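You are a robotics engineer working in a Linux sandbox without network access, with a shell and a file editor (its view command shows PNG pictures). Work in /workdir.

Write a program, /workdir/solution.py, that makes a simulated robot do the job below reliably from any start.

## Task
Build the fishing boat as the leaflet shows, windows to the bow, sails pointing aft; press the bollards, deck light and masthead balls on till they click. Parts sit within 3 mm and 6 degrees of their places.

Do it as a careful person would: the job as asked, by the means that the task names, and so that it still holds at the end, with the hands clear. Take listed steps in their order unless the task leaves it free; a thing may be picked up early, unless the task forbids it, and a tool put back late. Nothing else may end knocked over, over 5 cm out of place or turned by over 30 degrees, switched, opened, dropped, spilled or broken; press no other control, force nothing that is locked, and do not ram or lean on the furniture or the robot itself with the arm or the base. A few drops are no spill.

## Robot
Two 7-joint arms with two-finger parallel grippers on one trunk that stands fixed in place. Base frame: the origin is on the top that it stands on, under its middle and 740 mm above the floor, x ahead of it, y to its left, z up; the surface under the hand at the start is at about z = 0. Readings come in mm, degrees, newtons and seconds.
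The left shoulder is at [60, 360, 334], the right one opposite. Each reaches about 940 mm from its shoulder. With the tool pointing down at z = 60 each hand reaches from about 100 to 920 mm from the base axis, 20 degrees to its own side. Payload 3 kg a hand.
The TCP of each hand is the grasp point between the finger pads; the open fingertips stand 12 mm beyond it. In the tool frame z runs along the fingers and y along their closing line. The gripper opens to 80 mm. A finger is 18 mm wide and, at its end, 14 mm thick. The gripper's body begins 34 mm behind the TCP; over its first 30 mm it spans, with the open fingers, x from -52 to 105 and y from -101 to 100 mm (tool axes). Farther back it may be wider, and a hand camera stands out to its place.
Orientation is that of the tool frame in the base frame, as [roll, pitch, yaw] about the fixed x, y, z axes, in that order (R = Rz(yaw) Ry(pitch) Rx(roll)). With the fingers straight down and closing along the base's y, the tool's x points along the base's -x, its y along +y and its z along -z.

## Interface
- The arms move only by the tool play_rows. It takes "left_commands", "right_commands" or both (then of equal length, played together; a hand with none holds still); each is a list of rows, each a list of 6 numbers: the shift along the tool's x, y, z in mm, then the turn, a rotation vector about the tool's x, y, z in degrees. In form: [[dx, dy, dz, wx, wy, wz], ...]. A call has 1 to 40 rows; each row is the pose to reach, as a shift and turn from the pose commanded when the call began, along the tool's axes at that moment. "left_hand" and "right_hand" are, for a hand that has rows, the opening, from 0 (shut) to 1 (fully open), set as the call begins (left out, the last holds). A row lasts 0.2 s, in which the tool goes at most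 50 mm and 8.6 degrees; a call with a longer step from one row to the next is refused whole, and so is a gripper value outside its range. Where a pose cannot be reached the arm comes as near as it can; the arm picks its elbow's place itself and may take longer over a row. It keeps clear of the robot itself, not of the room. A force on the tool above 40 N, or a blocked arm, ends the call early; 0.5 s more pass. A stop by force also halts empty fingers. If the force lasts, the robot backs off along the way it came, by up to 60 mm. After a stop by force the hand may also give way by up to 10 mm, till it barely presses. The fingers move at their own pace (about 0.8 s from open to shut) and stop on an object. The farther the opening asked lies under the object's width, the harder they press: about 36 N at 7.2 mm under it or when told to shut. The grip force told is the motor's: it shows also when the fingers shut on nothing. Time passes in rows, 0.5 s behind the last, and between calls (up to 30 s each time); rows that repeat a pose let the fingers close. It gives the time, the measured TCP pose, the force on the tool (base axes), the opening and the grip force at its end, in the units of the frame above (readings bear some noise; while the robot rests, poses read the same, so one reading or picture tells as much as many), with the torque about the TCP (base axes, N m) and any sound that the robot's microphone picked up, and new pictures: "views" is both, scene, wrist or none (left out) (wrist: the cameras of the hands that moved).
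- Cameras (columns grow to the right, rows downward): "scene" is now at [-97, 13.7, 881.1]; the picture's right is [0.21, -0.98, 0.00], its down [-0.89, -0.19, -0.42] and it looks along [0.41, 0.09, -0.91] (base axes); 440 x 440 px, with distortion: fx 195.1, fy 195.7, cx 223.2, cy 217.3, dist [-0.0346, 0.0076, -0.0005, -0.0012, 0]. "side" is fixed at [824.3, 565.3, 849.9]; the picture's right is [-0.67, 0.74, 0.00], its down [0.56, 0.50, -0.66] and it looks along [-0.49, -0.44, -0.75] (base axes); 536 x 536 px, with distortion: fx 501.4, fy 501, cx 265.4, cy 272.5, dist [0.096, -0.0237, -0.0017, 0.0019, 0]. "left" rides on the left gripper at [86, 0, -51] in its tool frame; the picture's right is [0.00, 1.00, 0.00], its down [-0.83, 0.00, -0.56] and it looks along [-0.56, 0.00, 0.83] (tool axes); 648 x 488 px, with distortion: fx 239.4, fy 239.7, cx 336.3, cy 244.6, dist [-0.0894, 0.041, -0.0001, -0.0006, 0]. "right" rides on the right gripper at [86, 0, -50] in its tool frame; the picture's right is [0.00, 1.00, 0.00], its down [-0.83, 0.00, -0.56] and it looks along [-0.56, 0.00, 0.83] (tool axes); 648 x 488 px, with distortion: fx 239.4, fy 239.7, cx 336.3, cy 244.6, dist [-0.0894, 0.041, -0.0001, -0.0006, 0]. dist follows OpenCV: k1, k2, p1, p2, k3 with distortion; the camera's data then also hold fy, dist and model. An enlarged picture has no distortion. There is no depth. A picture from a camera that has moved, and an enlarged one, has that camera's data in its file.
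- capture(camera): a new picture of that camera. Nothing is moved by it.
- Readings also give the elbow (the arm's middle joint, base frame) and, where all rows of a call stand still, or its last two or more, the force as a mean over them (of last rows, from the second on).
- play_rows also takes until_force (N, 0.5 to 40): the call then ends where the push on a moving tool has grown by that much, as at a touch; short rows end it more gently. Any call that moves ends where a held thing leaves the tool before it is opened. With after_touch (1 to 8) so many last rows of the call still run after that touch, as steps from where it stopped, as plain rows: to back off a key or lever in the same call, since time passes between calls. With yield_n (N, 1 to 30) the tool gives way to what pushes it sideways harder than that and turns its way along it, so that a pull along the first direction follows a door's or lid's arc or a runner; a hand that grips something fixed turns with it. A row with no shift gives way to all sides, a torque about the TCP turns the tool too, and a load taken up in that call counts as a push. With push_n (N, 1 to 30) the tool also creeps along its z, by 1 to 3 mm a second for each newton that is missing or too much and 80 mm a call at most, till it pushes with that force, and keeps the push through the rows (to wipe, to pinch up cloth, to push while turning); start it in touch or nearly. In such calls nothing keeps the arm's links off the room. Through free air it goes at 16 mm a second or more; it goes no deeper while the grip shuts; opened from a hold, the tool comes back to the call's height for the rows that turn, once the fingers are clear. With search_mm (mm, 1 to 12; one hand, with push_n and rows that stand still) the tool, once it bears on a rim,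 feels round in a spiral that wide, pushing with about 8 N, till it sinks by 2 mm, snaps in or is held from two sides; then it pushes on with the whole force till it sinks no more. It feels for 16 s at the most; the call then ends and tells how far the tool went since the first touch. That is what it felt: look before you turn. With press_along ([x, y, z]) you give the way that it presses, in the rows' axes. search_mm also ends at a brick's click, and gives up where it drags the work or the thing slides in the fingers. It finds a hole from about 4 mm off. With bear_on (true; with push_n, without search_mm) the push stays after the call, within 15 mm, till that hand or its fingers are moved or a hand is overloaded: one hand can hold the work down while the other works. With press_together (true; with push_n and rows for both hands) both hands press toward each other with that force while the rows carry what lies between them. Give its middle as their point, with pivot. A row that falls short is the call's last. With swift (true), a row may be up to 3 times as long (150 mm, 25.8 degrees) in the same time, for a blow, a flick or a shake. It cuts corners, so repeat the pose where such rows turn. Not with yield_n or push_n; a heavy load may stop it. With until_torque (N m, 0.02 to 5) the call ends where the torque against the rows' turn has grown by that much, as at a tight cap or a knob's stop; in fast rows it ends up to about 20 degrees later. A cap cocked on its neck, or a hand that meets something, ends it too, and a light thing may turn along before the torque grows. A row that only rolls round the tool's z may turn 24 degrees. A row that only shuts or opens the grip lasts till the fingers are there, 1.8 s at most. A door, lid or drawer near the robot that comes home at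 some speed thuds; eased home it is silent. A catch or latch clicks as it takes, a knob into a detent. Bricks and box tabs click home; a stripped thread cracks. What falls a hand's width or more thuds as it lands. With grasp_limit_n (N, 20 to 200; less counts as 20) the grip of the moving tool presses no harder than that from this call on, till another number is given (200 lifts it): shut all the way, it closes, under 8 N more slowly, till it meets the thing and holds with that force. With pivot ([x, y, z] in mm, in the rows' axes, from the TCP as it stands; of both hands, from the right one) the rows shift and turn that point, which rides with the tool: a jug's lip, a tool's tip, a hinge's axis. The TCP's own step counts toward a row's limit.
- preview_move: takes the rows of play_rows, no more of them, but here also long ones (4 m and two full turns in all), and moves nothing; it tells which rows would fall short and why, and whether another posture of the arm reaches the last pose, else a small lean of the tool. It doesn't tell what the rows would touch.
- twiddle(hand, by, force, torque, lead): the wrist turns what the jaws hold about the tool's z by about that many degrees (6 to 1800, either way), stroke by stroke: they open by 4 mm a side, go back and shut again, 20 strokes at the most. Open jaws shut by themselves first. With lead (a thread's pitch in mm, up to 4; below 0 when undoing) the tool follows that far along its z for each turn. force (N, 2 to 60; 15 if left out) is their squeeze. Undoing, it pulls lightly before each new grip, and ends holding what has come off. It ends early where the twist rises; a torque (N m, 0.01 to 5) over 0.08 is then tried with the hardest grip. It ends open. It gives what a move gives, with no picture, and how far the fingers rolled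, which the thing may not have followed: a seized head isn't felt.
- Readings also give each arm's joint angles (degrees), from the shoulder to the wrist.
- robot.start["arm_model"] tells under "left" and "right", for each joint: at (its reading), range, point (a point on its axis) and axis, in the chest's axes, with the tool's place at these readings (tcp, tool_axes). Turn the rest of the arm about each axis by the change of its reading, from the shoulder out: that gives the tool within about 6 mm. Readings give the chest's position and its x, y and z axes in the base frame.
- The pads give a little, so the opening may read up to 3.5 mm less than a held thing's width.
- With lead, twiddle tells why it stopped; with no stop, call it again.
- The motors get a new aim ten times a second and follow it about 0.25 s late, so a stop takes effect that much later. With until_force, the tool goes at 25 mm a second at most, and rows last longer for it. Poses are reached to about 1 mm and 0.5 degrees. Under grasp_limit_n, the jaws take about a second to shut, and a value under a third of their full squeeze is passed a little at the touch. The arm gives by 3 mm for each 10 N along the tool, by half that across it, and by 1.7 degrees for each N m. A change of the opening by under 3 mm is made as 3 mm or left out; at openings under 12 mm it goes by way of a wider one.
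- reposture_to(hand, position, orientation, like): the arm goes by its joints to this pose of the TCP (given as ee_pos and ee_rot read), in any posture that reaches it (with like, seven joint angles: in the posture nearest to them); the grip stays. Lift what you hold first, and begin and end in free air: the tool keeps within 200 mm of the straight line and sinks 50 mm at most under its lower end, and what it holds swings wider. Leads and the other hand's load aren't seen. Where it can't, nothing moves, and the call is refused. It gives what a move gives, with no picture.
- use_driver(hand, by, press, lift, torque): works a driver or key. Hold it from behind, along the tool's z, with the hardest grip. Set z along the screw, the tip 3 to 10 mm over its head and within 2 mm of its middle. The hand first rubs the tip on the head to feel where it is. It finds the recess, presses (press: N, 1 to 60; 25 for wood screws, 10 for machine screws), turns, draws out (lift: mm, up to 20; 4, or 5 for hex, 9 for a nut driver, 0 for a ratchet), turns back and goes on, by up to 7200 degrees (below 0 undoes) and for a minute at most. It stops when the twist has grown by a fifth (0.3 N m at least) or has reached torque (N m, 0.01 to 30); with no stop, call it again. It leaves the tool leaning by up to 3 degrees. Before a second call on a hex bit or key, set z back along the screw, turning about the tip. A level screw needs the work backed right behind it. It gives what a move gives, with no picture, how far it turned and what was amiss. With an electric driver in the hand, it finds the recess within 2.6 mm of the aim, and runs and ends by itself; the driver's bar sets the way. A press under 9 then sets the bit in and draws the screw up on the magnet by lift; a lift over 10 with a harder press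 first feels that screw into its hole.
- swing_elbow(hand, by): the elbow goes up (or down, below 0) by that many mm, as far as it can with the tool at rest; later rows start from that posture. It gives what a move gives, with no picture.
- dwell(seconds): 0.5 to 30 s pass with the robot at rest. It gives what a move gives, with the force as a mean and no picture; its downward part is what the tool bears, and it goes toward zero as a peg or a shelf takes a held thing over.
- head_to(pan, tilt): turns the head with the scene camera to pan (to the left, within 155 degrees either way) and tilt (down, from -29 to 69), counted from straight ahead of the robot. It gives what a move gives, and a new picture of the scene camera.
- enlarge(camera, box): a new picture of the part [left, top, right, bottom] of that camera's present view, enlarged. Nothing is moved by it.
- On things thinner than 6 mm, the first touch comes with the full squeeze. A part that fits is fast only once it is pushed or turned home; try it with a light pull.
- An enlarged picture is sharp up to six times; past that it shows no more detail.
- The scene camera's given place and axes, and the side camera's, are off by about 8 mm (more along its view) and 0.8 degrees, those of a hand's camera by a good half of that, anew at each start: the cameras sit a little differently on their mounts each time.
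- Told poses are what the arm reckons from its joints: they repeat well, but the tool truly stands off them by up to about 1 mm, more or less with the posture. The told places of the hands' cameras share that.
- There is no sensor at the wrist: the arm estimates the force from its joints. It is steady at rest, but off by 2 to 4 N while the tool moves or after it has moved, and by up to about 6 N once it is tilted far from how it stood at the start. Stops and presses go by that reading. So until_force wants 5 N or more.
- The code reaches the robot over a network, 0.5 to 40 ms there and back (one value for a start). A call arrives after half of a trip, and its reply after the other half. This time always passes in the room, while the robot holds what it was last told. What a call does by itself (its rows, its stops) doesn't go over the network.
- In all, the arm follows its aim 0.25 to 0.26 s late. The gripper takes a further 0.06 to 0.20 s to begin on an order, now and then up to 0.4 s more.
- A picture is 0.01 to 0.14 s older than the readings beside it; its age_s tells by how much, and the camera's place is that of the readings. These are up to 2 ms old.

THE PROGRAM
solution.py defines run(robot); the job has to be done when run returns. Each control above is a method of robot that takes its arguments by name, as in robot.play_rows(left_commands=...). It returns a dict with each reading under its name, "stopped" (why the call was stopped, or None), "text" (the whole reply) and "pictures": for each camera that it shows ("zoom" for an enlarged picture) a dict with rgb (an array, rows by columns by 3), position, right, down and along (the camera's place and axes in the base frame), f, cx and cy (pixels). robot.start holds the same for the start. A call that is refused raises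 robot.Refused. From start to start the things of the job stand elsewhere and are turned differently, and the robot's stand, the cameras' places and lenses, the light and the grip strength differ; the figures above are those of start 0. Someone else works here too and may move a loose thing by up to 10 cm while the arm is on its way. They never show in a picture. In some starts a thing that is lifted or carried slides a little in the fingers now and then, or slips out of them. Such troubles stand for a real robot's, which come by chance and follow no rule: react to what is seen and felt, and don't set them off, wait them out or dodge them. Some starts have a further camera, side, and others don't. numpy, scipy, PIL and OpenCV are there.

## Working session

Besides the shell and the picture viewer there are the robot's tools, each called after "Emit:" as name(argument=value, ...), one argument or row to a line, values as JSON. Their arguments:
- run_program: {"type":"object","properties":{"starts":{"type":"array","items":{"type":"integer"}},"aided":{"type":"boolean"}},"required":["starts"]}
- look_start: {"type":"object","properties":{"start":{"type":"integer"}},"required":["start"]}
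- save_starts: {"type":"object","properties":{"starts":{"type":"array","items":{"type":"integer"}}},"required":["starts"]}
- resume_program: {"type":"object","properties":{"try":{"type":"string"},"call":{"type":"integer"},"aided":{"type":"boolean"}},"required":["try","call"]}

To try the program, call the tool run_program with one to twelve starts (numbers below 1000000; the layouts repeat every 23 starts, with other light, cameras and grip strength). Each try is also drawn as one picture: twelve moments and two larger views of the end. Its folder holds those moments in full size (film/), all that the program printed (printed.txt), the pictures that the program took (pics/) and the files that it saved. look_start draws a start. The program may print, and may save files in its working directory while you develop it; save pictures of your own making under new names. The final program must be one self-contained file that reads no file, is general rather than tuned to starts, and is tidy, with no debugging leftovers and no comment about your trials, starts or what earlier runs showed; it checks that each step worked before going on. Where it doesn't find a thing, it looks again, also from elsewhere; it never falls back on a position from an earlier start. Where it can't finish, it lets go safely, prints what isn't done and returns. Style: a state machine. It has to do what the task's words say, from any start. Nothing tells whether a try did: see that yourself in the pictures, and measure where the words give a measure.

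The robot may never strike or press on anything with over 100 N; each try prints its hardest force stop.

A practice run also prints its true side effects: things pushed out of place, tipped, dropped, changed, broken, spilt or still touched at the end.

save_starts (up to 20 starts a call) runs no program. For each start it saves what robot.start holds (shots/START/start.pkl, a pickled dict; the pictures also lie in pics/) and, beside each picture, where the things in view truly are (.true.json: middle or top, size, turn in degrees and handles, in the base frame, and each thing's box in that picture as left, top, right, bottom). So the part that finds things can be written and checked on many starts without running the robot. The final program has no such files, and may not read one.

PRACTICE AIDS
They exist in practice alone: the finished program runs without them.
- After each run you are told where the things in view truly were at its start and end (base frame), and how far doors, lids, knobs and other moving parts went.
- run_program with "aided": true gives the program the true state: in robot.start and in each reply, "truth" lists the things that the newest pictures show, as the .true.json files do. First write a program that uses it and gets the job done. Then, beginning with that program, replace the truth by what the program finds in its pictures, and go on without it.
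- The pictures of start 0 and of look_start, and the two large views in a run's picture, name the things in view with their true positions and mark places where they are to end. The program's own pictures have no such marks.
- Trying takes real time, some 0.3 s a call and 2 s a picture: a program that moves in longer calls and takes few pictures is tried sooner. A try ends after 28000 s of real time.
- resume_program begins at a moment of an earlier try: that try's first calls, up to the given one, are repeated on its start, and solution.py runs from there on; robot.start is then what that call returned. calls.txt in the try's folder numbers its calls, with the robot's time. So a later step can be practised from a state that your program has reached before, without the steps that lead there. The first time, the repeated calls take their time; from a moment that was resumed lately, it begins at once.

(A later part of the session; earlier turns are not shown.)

```bash
cd /workdir && python3 - <<'E'
import sys; sys.path.insert(0,'dev')
from ed import *
sub('i_scout.py','''            sags = np.arange(-10, carry(before, shape.corners)[:, 2].max() - pads[2, 3] + 8)
            guesses.append(search(view, shape, [shifted(guesses[1], -sag * UP) for sag in sags], np.zeros((1, 3))))
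''','''            sags = np.outer(np.arange(-10, carry(before, shape.corners)[:, 2].max() - pads[2, 3] + 5), -UP)
            guesses.append(search(view, shape, [shifted(guesses[1], sag) for sag in sags], np.zeros((1, 3)),
                                  nearness(sags, 0.008)[:, None]))
''')
E
python3 build.py dev/tail.py dev/opt.py && python3 dev/n13.py 35_9 35_21 2>&1 | tail; bash dev/seg.sh 35_21 1895 1925 | cut -c1-260
```

```text
35_9 438 fore mast z err before 14.3 after 2.3 1.8s
35_9 440 fore mast z err before 7.4 after 0.2 1.8s
35_21 448 aft mast z err before 18.3 after 0.1 1.8s
35_21 452 aft mast z err before 19.0 after 2.0 1.6s
35_21 462 aft mast z err before 18.6 after 30.6 1.6s
35_21 467 aft mast z err before 18.7 after 1.0 1.5s
deckhouse 4 [-0.1  0.3 -0.5  0.2]
mast 14 [ 0.2  7.8 -0.5 30.6]
sail 12 [ 0.4  0.4 -0.3  1.2]
[1895] measure_grip: [0, 0, 0, 0, 0, 0] share 0.89 0.89 part (248.50 -95.40 195.20 | yaw 176.1 lean 1.3)
[1896] r rows1 [-0.1 0.2 1.4 0 0. 0 ] -> [249.0, -94.4, 209.4] F [-0.1, 2.7, 5.7] w 13.9 32.4
[1897] r rows1 [0 0.3 1.4 0 0. 0 ] -> [248.9, -93.6, 209.0] F [-0.8, 1.8, 10.7] w 13.9 32.7
[1898] r rows1 [0.1 0.2 1.4 0 0. 0 ] -> [248.9, -93.2, 209.0] F [-1.5, 1.6, 12.7] w 13.9 32.1
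[1899] r rows1 [0.2 0.2 1.4 0 0. 0 ] -> [249.0, -93.4, 208.9] F [-1.6, 2.5, 14.8] w 13.9 31.9
[1900] r rows1 [0.2 0.3 1.4 0 0. 0 ] -> [248.7, -92.3, 208.8] F [-1.0, 2.4, 17.6] w 13.9 32.0
[1901] r rows1 [0.1 0.3 1.4 0 0. 0 ] -> [249.4, -92.1, 207.8] F [-0.5, 1.1, 19.8] w 13.9 31.9 heard: snap
[1902] r rows1 [0 -0.1 -5.4 0 0. 0 ] -> [248.2, -93.1, 207.9] F [-0.8, 1.9, 9.1] w 13.9 32.2
[1902] == let_go fore masthead ball t=1956 m310
[1903] r rows1 [0. 0 0. 0 0. 0.] right_hand=0.28 -> [248.3, -93.2, 208.2] F [-1.3, 1.3, -1.5] w 21.9 0
[1904] r rows4 [ -0.3 -1.2 -48. 0 0. 0 ] -> [247.1, -95.1, 252.5] F [-1.4, 1.7, -2.7] w 21.9 0
[1904] == check fore masthead ball t=1959 m310
[1904] == plan aft masthead ball t=1959 m310
[1904] transfer: right cost 6.4 (pick 5.7 place 0.6) w15/27 grip [0 0 14.] tilt 0 slant 0/0 q [ 4. 53. 74. 138. -73. 53. -94.] -> [ 67. 4. 1. 126. 0 50. -153.] z 206 idle 0
[1904] == approach aft masthead ball t=1959 m310
[1907] STOPPED reposture_to stopped (right hand): the force on the tool passed its limit at 63 N (the readings are from after the stop); the commanded pose is now the measured
[1907] BLOCKED the right arm stopped on its way: stopped (right hand): the force on the tool passed its limit at 63 N (the readings are from after the stop); the commanded pos
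[1907] == recover aft masthead ball t=1968 m310
[1907] == search aft masthead ball t=1968 m310
[1907] == plan aft masthead ball t=1968 m310
[1907] transfer: right cost 7.7 (pick 6.8 place 0.9) w15/27 grip [ 1. 0 14.8] tilt 15 slant 15/15 q [ 6. 47. 68. 137. -48. 43. 96.] -> [ 53. 10. 12. 116. 8. 66. 35.] z 207 idl
[1907] == approach aft masthead ball t=1968 m310
[1911] r rows1 [0. 0 0. 0 0. 0.] right_hand=0.34 -> [108.4, 100.2, 89.8] F [0.6, 0.3, -0.9] w 27.0 0
[1913] find_again: (108.71 99.99 0.00 | yaw 0 lean 0)
[1913] == take aft masthead ball t=1976 m310
[1914] r rows4 [-11.3 -0.4 38.4 0.1 0.1 0.3] uf=10 -> [110.1, 100.4, 49.5] F [-0.2, 0.3, -1.7] w 27.0 0.1
[1915] triangulate: 2 (108.65 99.92 0.25 | yaw 15.0 lean 0) [-11.33, 0.13, 47.94]
[1916] r rows7 [-8.5 0 33.3 -0.3 -0.1 -0.3] uf=10 -> [109.1, 100.1, 15.9] F [0.5, 1.0, -0.3] w 27.0 0
[1917] triangulate: 3 (108.55 99.87 0.48 | yaw 15.0 lean 0) [-3.3, -0.28, 14.9]
[1918] r rows1 [0. 0 0. 0 0. 0.] right_hand=0 -> [109.2, 100.1, 16.0] F [0.5, 1.0, -0.6] w 14.1 32.4
[1919] r rows7 [ 19. 0.1 -71.4 0 0. 0 ] -> [109.5, 99.9, 89.0] F [0.4, -0.4, -1.5] w 14.1 32.6
[1919] == carry aft masthead ball t=1984 m310
[1923] measure_grip: [0, -0.1, -0.1, 0, 0, 0] share 0.99 0.91 part (264.54 139.90 241.93 | yaw 25.9 lean 0.2)
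[1923] == sight aft masthead ball t=1990 m310
[1924] r rows3 [-24.1 0 -6.5 0 0. 0 ] uf=10 -> [287.3, 150.7, 256.8] F [-0.2, 0.9, -2.6] w 14.1 31.6
```

```bash
cd /workdir && python3 - <<'E'
import sys; sys.path.insert(0,'dev')
from ed import *
sub('i_scout.py','''            sags = np.outer(np.arange(-10, carry(before, shape.corners)[:, 2].max() - pads[2, 3] + 5), -UP)
            guesses.append(search(view, shape, [shifted(guesses[1], sag) for sag in sags], np.zeros((1, 3)),
                                  nearness(sags, 0.008)[:, None]))
''','''            top, moved_top = (carry(pose, shape.corners)[:, 2].max() for pose in guesses)
            sags = np.outer(np.arange(-2, top - pads[2, 3] + 5), -UP)
            poses = [shifted(guesses[1], sag + (top - moved_top) * UP) for sag in sags]
            guesses.append(search(view, shape, poses, np.zeros((1, 3)), nearness(sags, 0.008)[:, None]))
''')
E
python3 build.py dev/tail.py dev/opt.py && python3 dev/n13.py 35_21 2>&1 | tail -7; cat dev/k4.py | head -40; python3 - <<'E'
import sys; sys.argv=['x']
exec(open('/workdir/dev/ev.py').read())
for c in calls_of('35_21'):
    if 1904<=c[0]<=1908:
        r=c[3]; _print(c[0],c[1],{k:np.round(v,0).tolist() for k,v in c[2].items() if k in('position','like')}, *( [r.get('right_ee_pos'),r.get('right_joint angles'),r.get('right_elbow'),r.get('right_ft_force'),[ (t['name'],t['centre'],t.get('yaw')) for t in r.get('truth',[]) if 'hull' in t['name']]] if isinstance(r,dict) else [str(r)[:200]]))
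E
```

```text
35_21 448 aft mast z err before 18.3 after 0.1 1.5s
35_21 452 aft mast z err before 19.0 after 2.0 1.9s
35_21 462 aft mast z err before 18.6 after 0.6 1.7s
35_21 467 aft mast z err before 18.7 after 1.8 1.6s
deckhouse 2 [0.1 0.1 0.1 0.2]
mast 6 [0.5 0.8 0.1 2. ]
sail 7 [ 0.3  0.3 -0.1  0.7]
# model room at the poses where the robot stopped for its own body
exec(open('/workdir/dev/ev.py').read())
def nm(s): return f'L{s["link"]}' if s['link']<6 else 'finger' if s['jaw'] else 'cam' if s['at'][0]>80 else 'brk' if s['at'][0]>30 else 'conn' if s['at'][0]<-30 else 'palmlow' if s['radius']==8 else 'palm' if s['at'][2]>-100 else 'flange'
for run in runs(*A):
    try: C=calls_of(run)
    except Exception: continue
    st=C[0][3]; W=World(st); seen=set()
    for n,name,k,r in C[1:]:
        if name!='play_rows' or not isinstance(r,dict) or 'would meet' not in r['text']: continue
        h='left' if 'left_commands' in k else 'right'; a=next(a for a in W.arms if a.name==h); o=W.other(a)
        key=tuple(np.round(np.array(r[h+'_ee_pos'])/3))
        if key in seen: continue
        seen.add(key)
        S=a.opened(r[h+'_grip_width']); S=S[S['link']>2]; q=np.array(r[h+'_joint angles']); c=a.centres(q,S)[0]; x,y,z=c.T; out=[]
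        for j,(rx,ry,rad,lo,hi) in enumerate(W.body):
            g=np.sqrt((x-rx)**2+(y-ry)**2+(z-np.clip(z,lo,hi))**2)-rad-S['radius']-S['berth']; i=g.argmin(); out.append((round(g[i],1),f'rod{(j-1)%4 if j else "P"}{"" if not j else "RL"[(j-1)//4]} {nm(S[i])} r{np.hypot(x-rx,y-ry)[i]:.0f} z{z[i]:.0f} a{np.degrees(np.arctan2(y-ry,x-rx))[i]:.0f}'))
        _print(run,n,h[0],r['text'].split('would meet')[1][5:16],'q4 %.0f'%q[3],[f'{g} {t}' for g,t in sorted(out)[:2]])
1904 play_rows {} [247.1, -95.1, 252.5] [54.8, -34.1, 0.4, 163.6, -1.0, 51.5, 59.7] [-3.1, -448.0, 642.0] [-1.4, 1.7, -2.7] [('boat hull', [256.0, 3.0, 68.0], -94.0)]
1905 reposture_to {'position': [321.0, 14.0, 241.0], 'like': [18.0, -6.0, 46.0, 140.0, -35.0, 55.0, -33.0]} [320.7, 13.6, 240.7] [19.8, -6.2, 45.1, 139.8, -35.1, 55.5, -32.9] [63.0, -297.0, 654.0] [-1.1, 0.9, -1.0] [('boat hull', [256.0, 3.0, 68.0], -94.0)]
1906 reposture_to {'position': [326.0, 59.0, 245.0], 'like': [9.0, 1.0, 58.0, 134.0, -43.0, 56.0, -56.0]} [325.5, 59.4, 244.4] [21.3, 0.5, 46.0, 133.9, -43.0, 56.2, -56.4] [94.0, -283.1, 650.0] [-1.5, 0.1, 0.5] [('boat hull', [256.0, 3.0, 68.0], -94.0)]
1907 reposture_to {'position': [128.0, 105.0, 154.0], 'like': [8.0, 28.0, 71.0, 133.0, -25.0, 53.0, -74.0]} [247.8, 79.7, 177.1] [17.0, 11.8, 55.6, 133.6, -35.7, 54.7, -63.1] [145.9, -263.1, 633.8] [-1.4, 1.2, -0.8] [('boat hull', [256.0, 3.0, 68.0], -94.0)]
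1908 reposture_to {'position': [257.0, 79.0, 247.0], 'like': [15.0, -0.0, 57.0, 131.0, -23.0, 60.0, -75.0]} [257.2, 78.8, 247.5] [13.7, -0.4, 58.3, 131.4, -22.2, 59.8, -75.2] [83.0, -281.9, 649.9] [-1.9, 1.2, -1.1] [('boat hull', [256.0, 3.0, 68.0], -94.0)]
```

```bash
cd /workdir && cat src/f_world.py
```

```text
# ---------------------------------------------------------------- what stands in the arms' way

TRAVEL_ROOM = 20.0                                      # kept free round a travelling arm
BODY_FOOT = 28.0                                        # the robot keeps its berth from itself above this height
LEVERS = np.array([11, 11, 8, 9, 4, 4, 1.8])            # about how many mm a degree of each joint moves the hand


@dataclass(eq=False)
class Thing:
    """Something in the scene. `local` is its pose on its parent, or None while its place is unknown."""

    kind: Kind
    local: np.ndarray = None
    parent: "Thing" = None
    evidence: float = 0.0       # how many edge points bore out its pose

    @property
    def shape(self):
        return self.kind.shape

    @property
    def pose(self):
        if self.parent is None or self.local is None:
            return self.local
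        return None if self.parent.pose is None else self.parent.pose @ self.local

    def put(self, pose, parent=None):
        self.local, self.parent = pose if parent is None else inverse(parent.pose) @ pose, parent


def fixture(solids, pose=np.eye(4)):
    return Thing(Kind(Shape(plain=solids, grain=5)), pose)


def separation(a, a_radii, b, b_radii):
    """The least gaps (n) between two sets of spheres whose centres are (n, i, 3) and (n or 1, j, 3)."""
    squares = np.sum(a ** 2, -1)[:, :, None] + np.sum(b ** 2, -1)[:, None] - 2 * a @ b.transpose(0, 2, 1)
    return (np.sqrt(np.maximum(squares, 0)) - a_radii[:, None] - b_radii).min((1, 2))


class World:
    """The robot, the room and the things on the table, as far as they are known."""

    def __init__(self, start):
        self.arms = [Arm(name, start) for name in ("right", "left")]
        self.postures, self.openings = {}, {}
        self.trails = {arm: [] for arm in self.arms}     # postures that each arm has lately passed through
        self.refused = {arm: [] for arm in self.arms}    # postures that have proved to be of no use
        head = np.asarray(start["pictures"]["scene"]["position"], float)
        post = np.linspace(circle(22, 100, count=12), circle(40, head[2], head[0], head[1], count=12), 4)
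        base = [lathe([(74, 0), (70, 70), (58, 140)]), block(165, 194, 0, 20, -72), block(150, 150, 0, 85, -55)]
        self.fixtures = [*(fixture(base, frame(arm.shoulder * [1, 1, 0])) for arm in self.arms),
                         fixture([lathe([(53, 0), (53, 36), (36, 86)]), block(168, 58, 85, 103, -11), post[:3]])]
        # What the robot takes for its own body, as upright rods with round ends: x, y, radius, bottom, top.
        rods = np.array([(0, 0, 72.5, 0, 120), (-50, 0, 74, 78, 78), (0, 0, 66, 138, 138), (0, 0, 55, 138, 205)])
        self.body = [(0, 0, 8, 0, 600), *(rod + [*arm.shoulder[:2], 0, 0, 0] for arm in self.arms for rod in rods)]
        self.head = fixture([post[2:], block(160, 160, head[2] - 80, head[2] + 80, head[0], head[1])])
        self.hull, self.rack, self.leaflet = Thing(HULL), Thing(RACK), Thing(LEAFLET)
        self.parts = {step: Thing(step.kind, frame(step.racked), self.rack) if step.racked else Thing(step.kind)
                      for step in STEPS}
        self.clutter = []
        self.table = np.array([[-100.0, -600.0], [750.0, 600.0]])    # its near right and far left corners
        self.unknown = 230.0                                         # things not yet seen may stand this high

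    @property
    def complete(self):
        """Whether the place of every part is known."""
        return all(part.pose is not None for part in self.parts.values())

    def things(self, skip=()):
        every = [self.head, *self.fixtures, *self.clutter, self.hull, self.rack, self.leaflet, *self.parts.values()]
        return [thing for thing in every if thing not in skip and thing.pose is not None]

    def riders(self, thing):
        """The thing and all that it carries."""
        return [thing, *(rider for part in self.parts.values() if part.parent is thing for rider in self.riders(part))]

    def laden(self, thing):
        """A thing together with the low parts that have been fitted to it: those things, and their joint shape."""
        steps = tuple(step for step, part in self.parts.items() if part.parent is thing and not step.racked)
        return [thing, *(self.parts[step] for step in steps)], boat_shape(steps) if steps else thing.shape

    def seat(self, step):
        """Where a step's part is to sit: on the hull, or on the part that carries it."""
        if step.on is None or self.parts[step.on].parent is not self.hull:
            return self.hull.pose @ frame(step.seat)
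        return self.parts[step.on].pose @ frame(np.subtract(step.seat, step.on.seat))

    def other(self, arm):
        return self.arms[1 - self.arms.index(arm)]

    def on_table(self, points, inset=0.0):
        return np.all((points[..., :2] > self.table[0] + inset) & (points[..., :2] < self.table[1] - inset), -1)

    def screens(self, skip=()):
        """The things as (shape, pose)."""
        return [(thing.shape, thing.pose) for thing in self.things([self.head, *skip])]

    @contextlib.contextmanager
    def supposing(self, places):
        """For a while, has the parts stand elsewhere: places is {part: (pose, parent)}."""
        before = {part: (part.local, part.parent) for part in places}
        for part, place in places.items():
            part.put(*place)
        try:
            yield
        finally:
            for part in places:
                part.local, part.parent = before[part]

    def beads(self, arm, with_hand=True):
        """An arm as it stands, as a screen."""
        spheres = arm.spheres[(arm.spheres["jaw"] == 0) & (with_hand | (arm.spheres["link"] < TOOL - 1))]
        return Beads(arm.centres(self.postures[arm], spheres)[0], spheres["radius"]), np.eye(4)

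    def clearance(self, points, reach, skip=()):
        """The distance from each point to the nearest thing, up to the reach."""
        found = np.array(np.broadcast_to(reach, len(points)), float)
        around = (points - found[:, None]).T.copy(), (points + found[:, None]).T.copy()
        lowest, highest = around[0].min(1, initial=np.inf), around[1].max(1, initial=-np.inf)
        for thing in self.things(skip):
            pose, shape = thing.pose, thing.shape
            middle, half = carry(pose, shape.middle), np.abs(pose[:3, :3]) @ (shape.high - shape.middle)
            if np.all((lowest < middle + half) & (highest > middle - half)):
                near = np.all((around[0] < (middle + half)[:, None]) & (around[1] > (middle - half)[:, None]), 0)
                found[near] = np.minimum(found[near], shape.distance(carry(inverse(pose), points[near])))
        return found

    def room(self, centres, spheres, skip=(), enough=TRAVEL_ROOM):
        """The least gap that each set of spheres has to spare, up to `enough`; below 0 it is too near to something."""
        need = spheres["radius"] + spheres["room"]
        x, y, z = np.moveaxis(centres, -1, 0)
        reach = np.tile(need + enough, len(centres))
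        free = self.clearance(centres.reshape(-1, 3), reach, skip).reshape(z.shape)
        room = np.min([free, z - self.unknown, self.table[1, 0] - x, self.table[1, 1] - y], 0) - need
        for rod_x, rod_y, radius, bottom, top in self.body:
            apart = np.sqrt((x - rod_x) ** 2 + (y - rod_y) ** 2 + (z - np.clip(z, bottom, top)) ** 2) - radius
            room = np.minimum(room, np.maximum(apart - spheres["berth"], BODY_FOOT - z) - spheres["radius"])
        return room.min(1, initial=enough)

    def arm_room(self, arm, q, spheres, skip=(), idle=None):
        """The room that the spheres have in each posture, the other arm as it stands or in the posture `idle`."""
        link, radii, shy = spheres["link"], spheres["radius"], spheres["radius"] + spheres["berth"]
        centres = arm.centres(q, spheres)
        other = self.other(arm)
        beside = other.centres(self.postures[other] if idle is None else idle, other.bulk)
        big = (radii > 6) | (spheres["room"] == 0)
        room = np.minimum(self.room(centres[:, link > 1], spheres[link > 1], skip),
                          separation(centres[:, big], shy[big], beside, other.bulk["radius"] + 6))
        upper, fore, hand = link < 3, link == 4, big & (link == TOOL)
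        wrist = big & (link > 3) & ((link > 4) | (spheres["at"][:, 2] > -100))
        folds = np.min([(self.table[1, 1] - centres[:, link < 2, 1] - (radii + spheres["room"])[link < 2]).min(1),
                        separation(centres[:, wrist], shy[wrist], centres[:, upper], radii[upper] + 4),
                        separation(centres[:, hand], radii[hand], centres[:, fore], radii[fore] - 4)], 0)
        return np.where(folds < 0, np.minimum(folds, room), room)

    def forget_refusals(self):
        self.refused = {arm: [] for arm in self.arms}

    def untried(self, arm, q, apart):
        """Which postures lie that many degrees from all that have proved to be of no use."""
        return np.all(np.abs(q[:, None] - np.reshape(self.refused[arm], (-1, 7))).max(2) > apart, 1)


class Router:
    """Finds an arm's way to a posture, straight in the joints from stop to stop.

    It grows a tree of postures from either end till the two meet, and makes do with less room as it goes on.
    """

    STRIDE = 22.0       # mm between the postures that are checked

    def __init__(self, world, arm, goal, spheres, skip=()):
        self.world, self.arm, self.spheres, self.skip = world, arm, spheres, skip
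        self.ends = np.array([world.postures[arm], goal])
        self.tools = np.array([arm.tool(q) for q in self.ends])
        self.end_room = world.arm_room(arm, self.ends, spheres, skip)
        self.trees = [[[q]] for q in self.ends]     # for each end, the ways that lead away from it
        self.patience = 1.0                         # falls to 0, where the arm barely gets through
        self.random = np.random.default_rng(0)

    def passable(self, q):
        """Which postures have the room that the arm should have gained since it left either end."""
        away = np.linalg.norm(self.arm.links(q)[1][:, TOOL, None] - self.tools[:, :3, 3], axis=2)
        slope, most = 0.01 + 0.14 * self.patience, 3 + (TRAVEL_ROOM - 4.5) * self.patience
        needed = np.minimum((self.end_room - 1.5 + slope * away).min(1), most)
        return ((self.world.arm_room(self.arm, q, self.spheres, self.skip) >= needed) & (self.arm.slack(q) > 0)
                & (self.world.untried(self.arm, q, 8) | (away[:, 0] < 20)))

    def clear(self, a, b):
        line = np.linspace(a, b, 3 + int(np.abs(a - b) @ LEVERS / self.STRIDE))
        return self.passable(line[2::5]).all() and self.passable(line).all()

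    def lifted(self, end):
        """Postures with the hand straight above where it is at that end."""
        found = [self.ends[end]]
        for height in np.arange(30, 250, 30):
            found.append(self.arm.follow(found[-1], shifted(self.tools[end], height * UP)[None])[0])
        return [q for q in found[2::2] if self.arm.slack(q) > 2]

    def grow(self, end, aims, strides=12):
        """Extends a tree from its nearest postures towards the aims, each as far as the way is free."""
        tree = self.trees[end]
        tips = np.array([way[-1] for way in tree])
        nearest = (np.abs(aims[:, None] - tips) @ LEVERS).argmin(1)
        lengths = np.maximum(np.abs(aims - tips[nearest]) @ LEVERS / self.STRIDE, 1)
        ways, reached = np.arange(len(aims)), tips[nearest]
        for stride in range(1, strides + 1):
            ways = ways[lengths[ways] > stride - 1]
            if len(ways):
                q = aims[ways] + (tips[nearest] - aims)[ways] * np.maximum(1 - stride / lengths[ways, None], 0)
                free = self.passable(q)
                ways = ways[free]
                reached[ways] = q[free]
        tree += [[*tree[k], q] for k, q in zip(nearest, reached) if np.any(q != tips[k])]

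    def aims(self, end, count):
        """Random postures: near a tree, near the other tree, and with the hand high in front."""
        own, other = (np.array([tree[k][-1] for k in self.random.integers(len(tree), size=count)])
                      for tree in (self.trees[end], self.trees[1 - end]))
        aims = np.where(self.random.random(own.shape) < self.random.random((count, 1)), other, own)
        aims[::3, :4] = 0, -10, 0, 90
        aims += self.random.normal(0, 30, aims.shape) * (self.random.random(aims.shape) < 0.5)
        return np.clip(aims, self.arm.low + 4, self.arm.high - 4)

    def shortened(self, stops):
        route, at = [], 0
        while at < len(stops) - 1:
            at = next((k for k in range(len(stops) - 1, at + 1, -1) if self.clear(stops[at], stops[k])), at + 1)
            route.append(stops[at])
        return route

    def find(self):
        """The stops after the present posture, or None."""
        failed = set()
        for attempt in range(45):
            self.patience = min(max(1.3 - attempt / 12, 0), 1)
            for end in (0, 1) if attempt else ():
                trail = self.world.trails[self.arm] * (1 - end)
                first = np.reshape(self.lifted(end) + trail, (-1, 7))
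                self.grow(end, *((first, 40) if attempt == 1 else (self.aims(end, 30),)))
            a, b = (np.array([way[-1] for way in tree]) for tree in self.trees)
            apart = np.abs(a[:, None] - b) @ LEVERS
            for i, j in failed:
                apart[i, j] = np.inf
            for _ in range(min(apart.size - len(failed), 10)):
                i, j = np.unravel_index(apart.argmin(), apart.shape)
                if self.clear(a[i], b[j]):
                    return self.shortened(self.trees[0][i] + self.trees[1][j][::-1])
                failed.add((i, j))
                apart[i, j] = np.inf
                apart[i] *= 1.3
                apart[:, j] *= 1.3
        return None
```

```bash
cd /workdir && cat > dev/k5.py <<'E'
# k5.py RUN call : model room along the line of a reposture that was stopped
exec(open('/workdir/dev/ev.py').read())
def nm(s): return f'L{s["link"]}' if s['link']<6 else 'finger' if s['jaw'] else 'cam' if s['at'][0]>80 else 'brk' if s['at'][0]>30 else 'conn' if s['at'][0]<-30 else 'palmlow' if s['radius']==8 else 'palm' if s['at'][2]>-100 else 'flange'
run,n=A[0],int(A[1]); C={c[0]:c for c in calls_of(run)}
e=[e for e in looks(run) if e['call']>=n][0]; b,_,v=stage(e); W=b.world
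name=C[n][2]['hand']; a=next(a for a in W.arms if a.name==name); h=b.hands[a]
prev=max(k for k in C if k<n and isinstance(C[k][3],dict) and name+'_joint angles' in C[k][3])
q0=np.array(C[prev][3][name+'_joint angles']); q1=np.array(C[n][2]['like']); qs=np.array(C[n][3][name+'_joint angles'])
W.openings[a]=C[prev][3][name+'_grip_width']; S=a.opened(W.openings[a]); S=S[S['link']>1]
_print(C[n][3]['stopped'])
names={v:k for k,v in b.by.items()}
for lab,s in (('actual',q0),('planned',np.array(C[prev][2].get('like',q0)))):
    for t in np.linspace(0,1,11):
        q=s+(q1-s)*t; c=a.centres(q,S)[0]; out=[]
        for th in W.things():
            d=th.shape.distance(carry(inverse(th.pose),c))-S['radius']; i=d.argmin(); out.append((round(float(d[i]),1),names.get(th,'?'),nm(S[i])))
        _print(lab,'%.1f'%t,np.int_(a.tool(q)[:3,3]),'d to stop %.0f'%np.abs(q-qs).max(),sorted(out)[:2])
E
python3 dev/k5.py 35_21 1907; python3 dev/tt.py 35_21 1880 1915 "mast" "white sail" "orange sail" "smokestack" "boat hull"
```

```text
stopped (right hand): the force on the tool passed its limit at 63 N (the readings are from after the stop); the commanded pose is now the measured one
actual 0.0 [325  59 244] d to stop 11 [(60.8, 'aft mast', 'conn'), (78.9, '?', 'L4')]
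actual 0.1 [308  64 224] d to stop 9 [(45.1, 'aft mast', 'conn'), (68.2, 'red side lamp', 'finger')]
actual 0.2 [290  68 207] d to stop 6 [(33.8, 'aft mast', 'palmlow'), (49.8, 'red side lamp', 'finger')]
actual 0.3 [271  73 191] d to stop 3 [(11.9, 'aft mast', 'palmlow'), (32.4, 'deck light', 'finger')]
actual 0.4 [252  77 178] d to stop 1 [(2.0, 'aft mast', 'palm'), (24.5, 'deck light', 'finger')]
actual 0.5 [231  82 168] d to stop 3 [(3.9, 'aft mast', 'palmlow'), (19.1, 'green side lamp', 'finger')]
actual 0.6 [211  86 159] d to stop 5 [(22.3, 'aft mast', 'palmlow'), (24.5, 'green side lamp', 'finger')]
actual 0.7 [190  91 154] d to stop 8 [(29.5, 'aft mast', 'cam'), (41.0, 'cabin roof', 'finger')]
actual 0.8 [169  95 151] d to stop 11 [(22.0, 'aft mast', 'cam'), (33.6, 'white sail', 'cam')]
actual 0.9 [148 100 151] d to stop 14 [(22.1, 'aft mast', 'cam'), (28.6, 'white sail', 'cam')]
actual 1.0 [128 105 154] d to stop 16 [(27.7, 'aft mast', 'cam'), (31.3, 'white sail', 'cam')]
planned 0.0 [325  58 244] d to stop 11 [(61.2, 'aft mast', 'conn'), (78.9, '?', 'L4')]
planned 0.1 [308  64 228] d to stop 9 [(47.9, 'aft mast', 'conn'), (71.5, 'red side lamp', 'finger')]
planned 0.2 [290  70 213] d to stop 8 [(39.8, 'aft mast', 'palmlow'), (55.9, 'deck light', 'finger')]
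planned 0.3 [271  75 199] d to stop 8 [(21.3, 'aft mast', 'palmlow'), (38.5, 'white sail', 'finger')]
planned 0.4 [252  80 188] d to stop 8 [(12.6, 'aft mast', 'palmlow'), (29.1, 'white sail', 'finger')]
planned 0.5 [232  85 178] d to stop 9 [(8.9, 'aft mast', 'palmlow'), (28.0, 'white sail', 'finger')]
planned 0.6 [211  89 169] d to stop 10 [(23.4, 'aft mast', 'palmlow'), (30.9, 'green side lamp', 'finger')]
planned 0.7 [191  94 163] d to stop 12 [(31.7, 'aft mast', 'cam'), (44.2, 'green side lamp', 'finger')]
planned 0.8 [170  98 158] d to stop 13 [(22.2, 'aft mast', 'cam'), (37.5, 'white sail', 'cam')]
planned 0.9 [149 101 155] d to stop 14 [(21.4, 'aft mast', 'cam'), (30.4, 'white sail', 'cam')]
planned 1.0 [128 105 154] d to stop 16 [(27.7, 'aft mast', 'cam'), (31.3, 'white sail', 'cam')]
35_21 1880 boat hul [256, 3, 68] y-94 t0 | 1880 smokesta [262, 93, 111] y-134 t0 | 1880 mast [248, -97, 132] y-83 t1 | 1880 orange s [250, -62, 144] y-94 t2 | 1880 mast [266, 140, 132] y-98 t1 | 1880 white sa [268, 165, 134] y-95 t2
```

```bash
cd /workdir && cat > dev/k6.py <<'E'
exec(open('/workdir/dev/ev.py').read())
D=[]; M=[]
for run in runs(*A):
    C=calls_of(run); W=World(C[0][3]); last={}
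    for n,name,k,r in C[1:]:
        if name=='play_rows': last={}
        if name=='reposture_to' and isinstance(r,dict) and not r['stopped']:
            h=k['hand']; a=next(a for a in W.arms if a.name==h); q=np.array(r[h+'_joint angles']); like=np.array(k['like'])
            D.append((np.abs(q-like).max(),np.linalg.norm(a.centres(q,a.bulk)-a.centres(like,a.bulk),axis=2).max(),like[1]))
            if h in last:
                q0,l0=last[h]; M.append(np.linalg.norm(a.centres((q+q0)/2,a.bulk)-a.centres((like+l0)/2,a.bulk),axis=2)[0][a.bulk['link']>4].max())
            last[h]=(q,like)
    calls_of.cache_clear()
D=np.array(D); _print(len(D),np.percentile(D[:,:2],[50,80,90,95,99,99.8,100],axis=0).round(1).T); _print(len(M),np.percentile(M,[50,80,90,95,99,99.8,100]).round(1))
_print(D[D[:,0]>6].round(0).tolist()[:40])
E
python3 dev/k6.py 34 35; grep -c "" runs/035_start21/log.txt; grep -h "route" runs/035_start21/log.txt | head -5
```

```text
3681 [[  1.1   2.7   4.5   6.4  13.1  24.9 119.9]
 [  2.9   5.2   7.9  11.   20.4  38.4 393.8]]
2383 [ 1.3  2.2  3.1  4.7  8.4 13.5 96.4]
[[6.0, 9.0, 2.0], [7.0, 9.0, 2.0], [6.0, 9.0, -3.0], [10.0, 14.0, 4.0], [8.0, 11.0, 1.0], [13.0, 18.0, 1.0], [6.0, 8.0, 6.0], [7.0, 10.0, 6.0], [17.0, 23.0, -2.0], [9.0, 12.0, -5.0], [9.0, 12.0, -5.0], [9.0, 12.0, -5.0], [9.0, 12.0, -5.0], [7.0, 9.0, 0.0], [12.0, 16.0, -2.0], [7.0, 10.0, -1.0], [7.0, 9.0, -4.0], [9.0, 13.0, -3.0], [7.0, 9.0, -5.0], [8.0, 11.0, -3.0], [7.0, 10.0, 1.0], [8.0, 10.0, 3.0], [17.0, 23.0, -2.0], [8.0, 10.0, 4.0], [14.0, 19.0, -1.0], [11.0, 14.0, -1.0], [11.0, 15.0, 3.0], [6.0, 8.0, 7.0], [8.0, 11.0, -1.0], [7.0, 9.0, -5.0], [7.0, 9.0, 5.0], [7.0, 18.0, 20.0], [8.0, 10.0, 5.0], [6.0, 8.0, 1.0], [15.0, 20.0, 2.0], [8.0, 11.0, -1.0], [7.0, 10.0, -2.0], [8.0, 10.0, -4.0],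 [10.0, 14.0, -3.0], [14.0, 19.0, 1.0]]
2511
```

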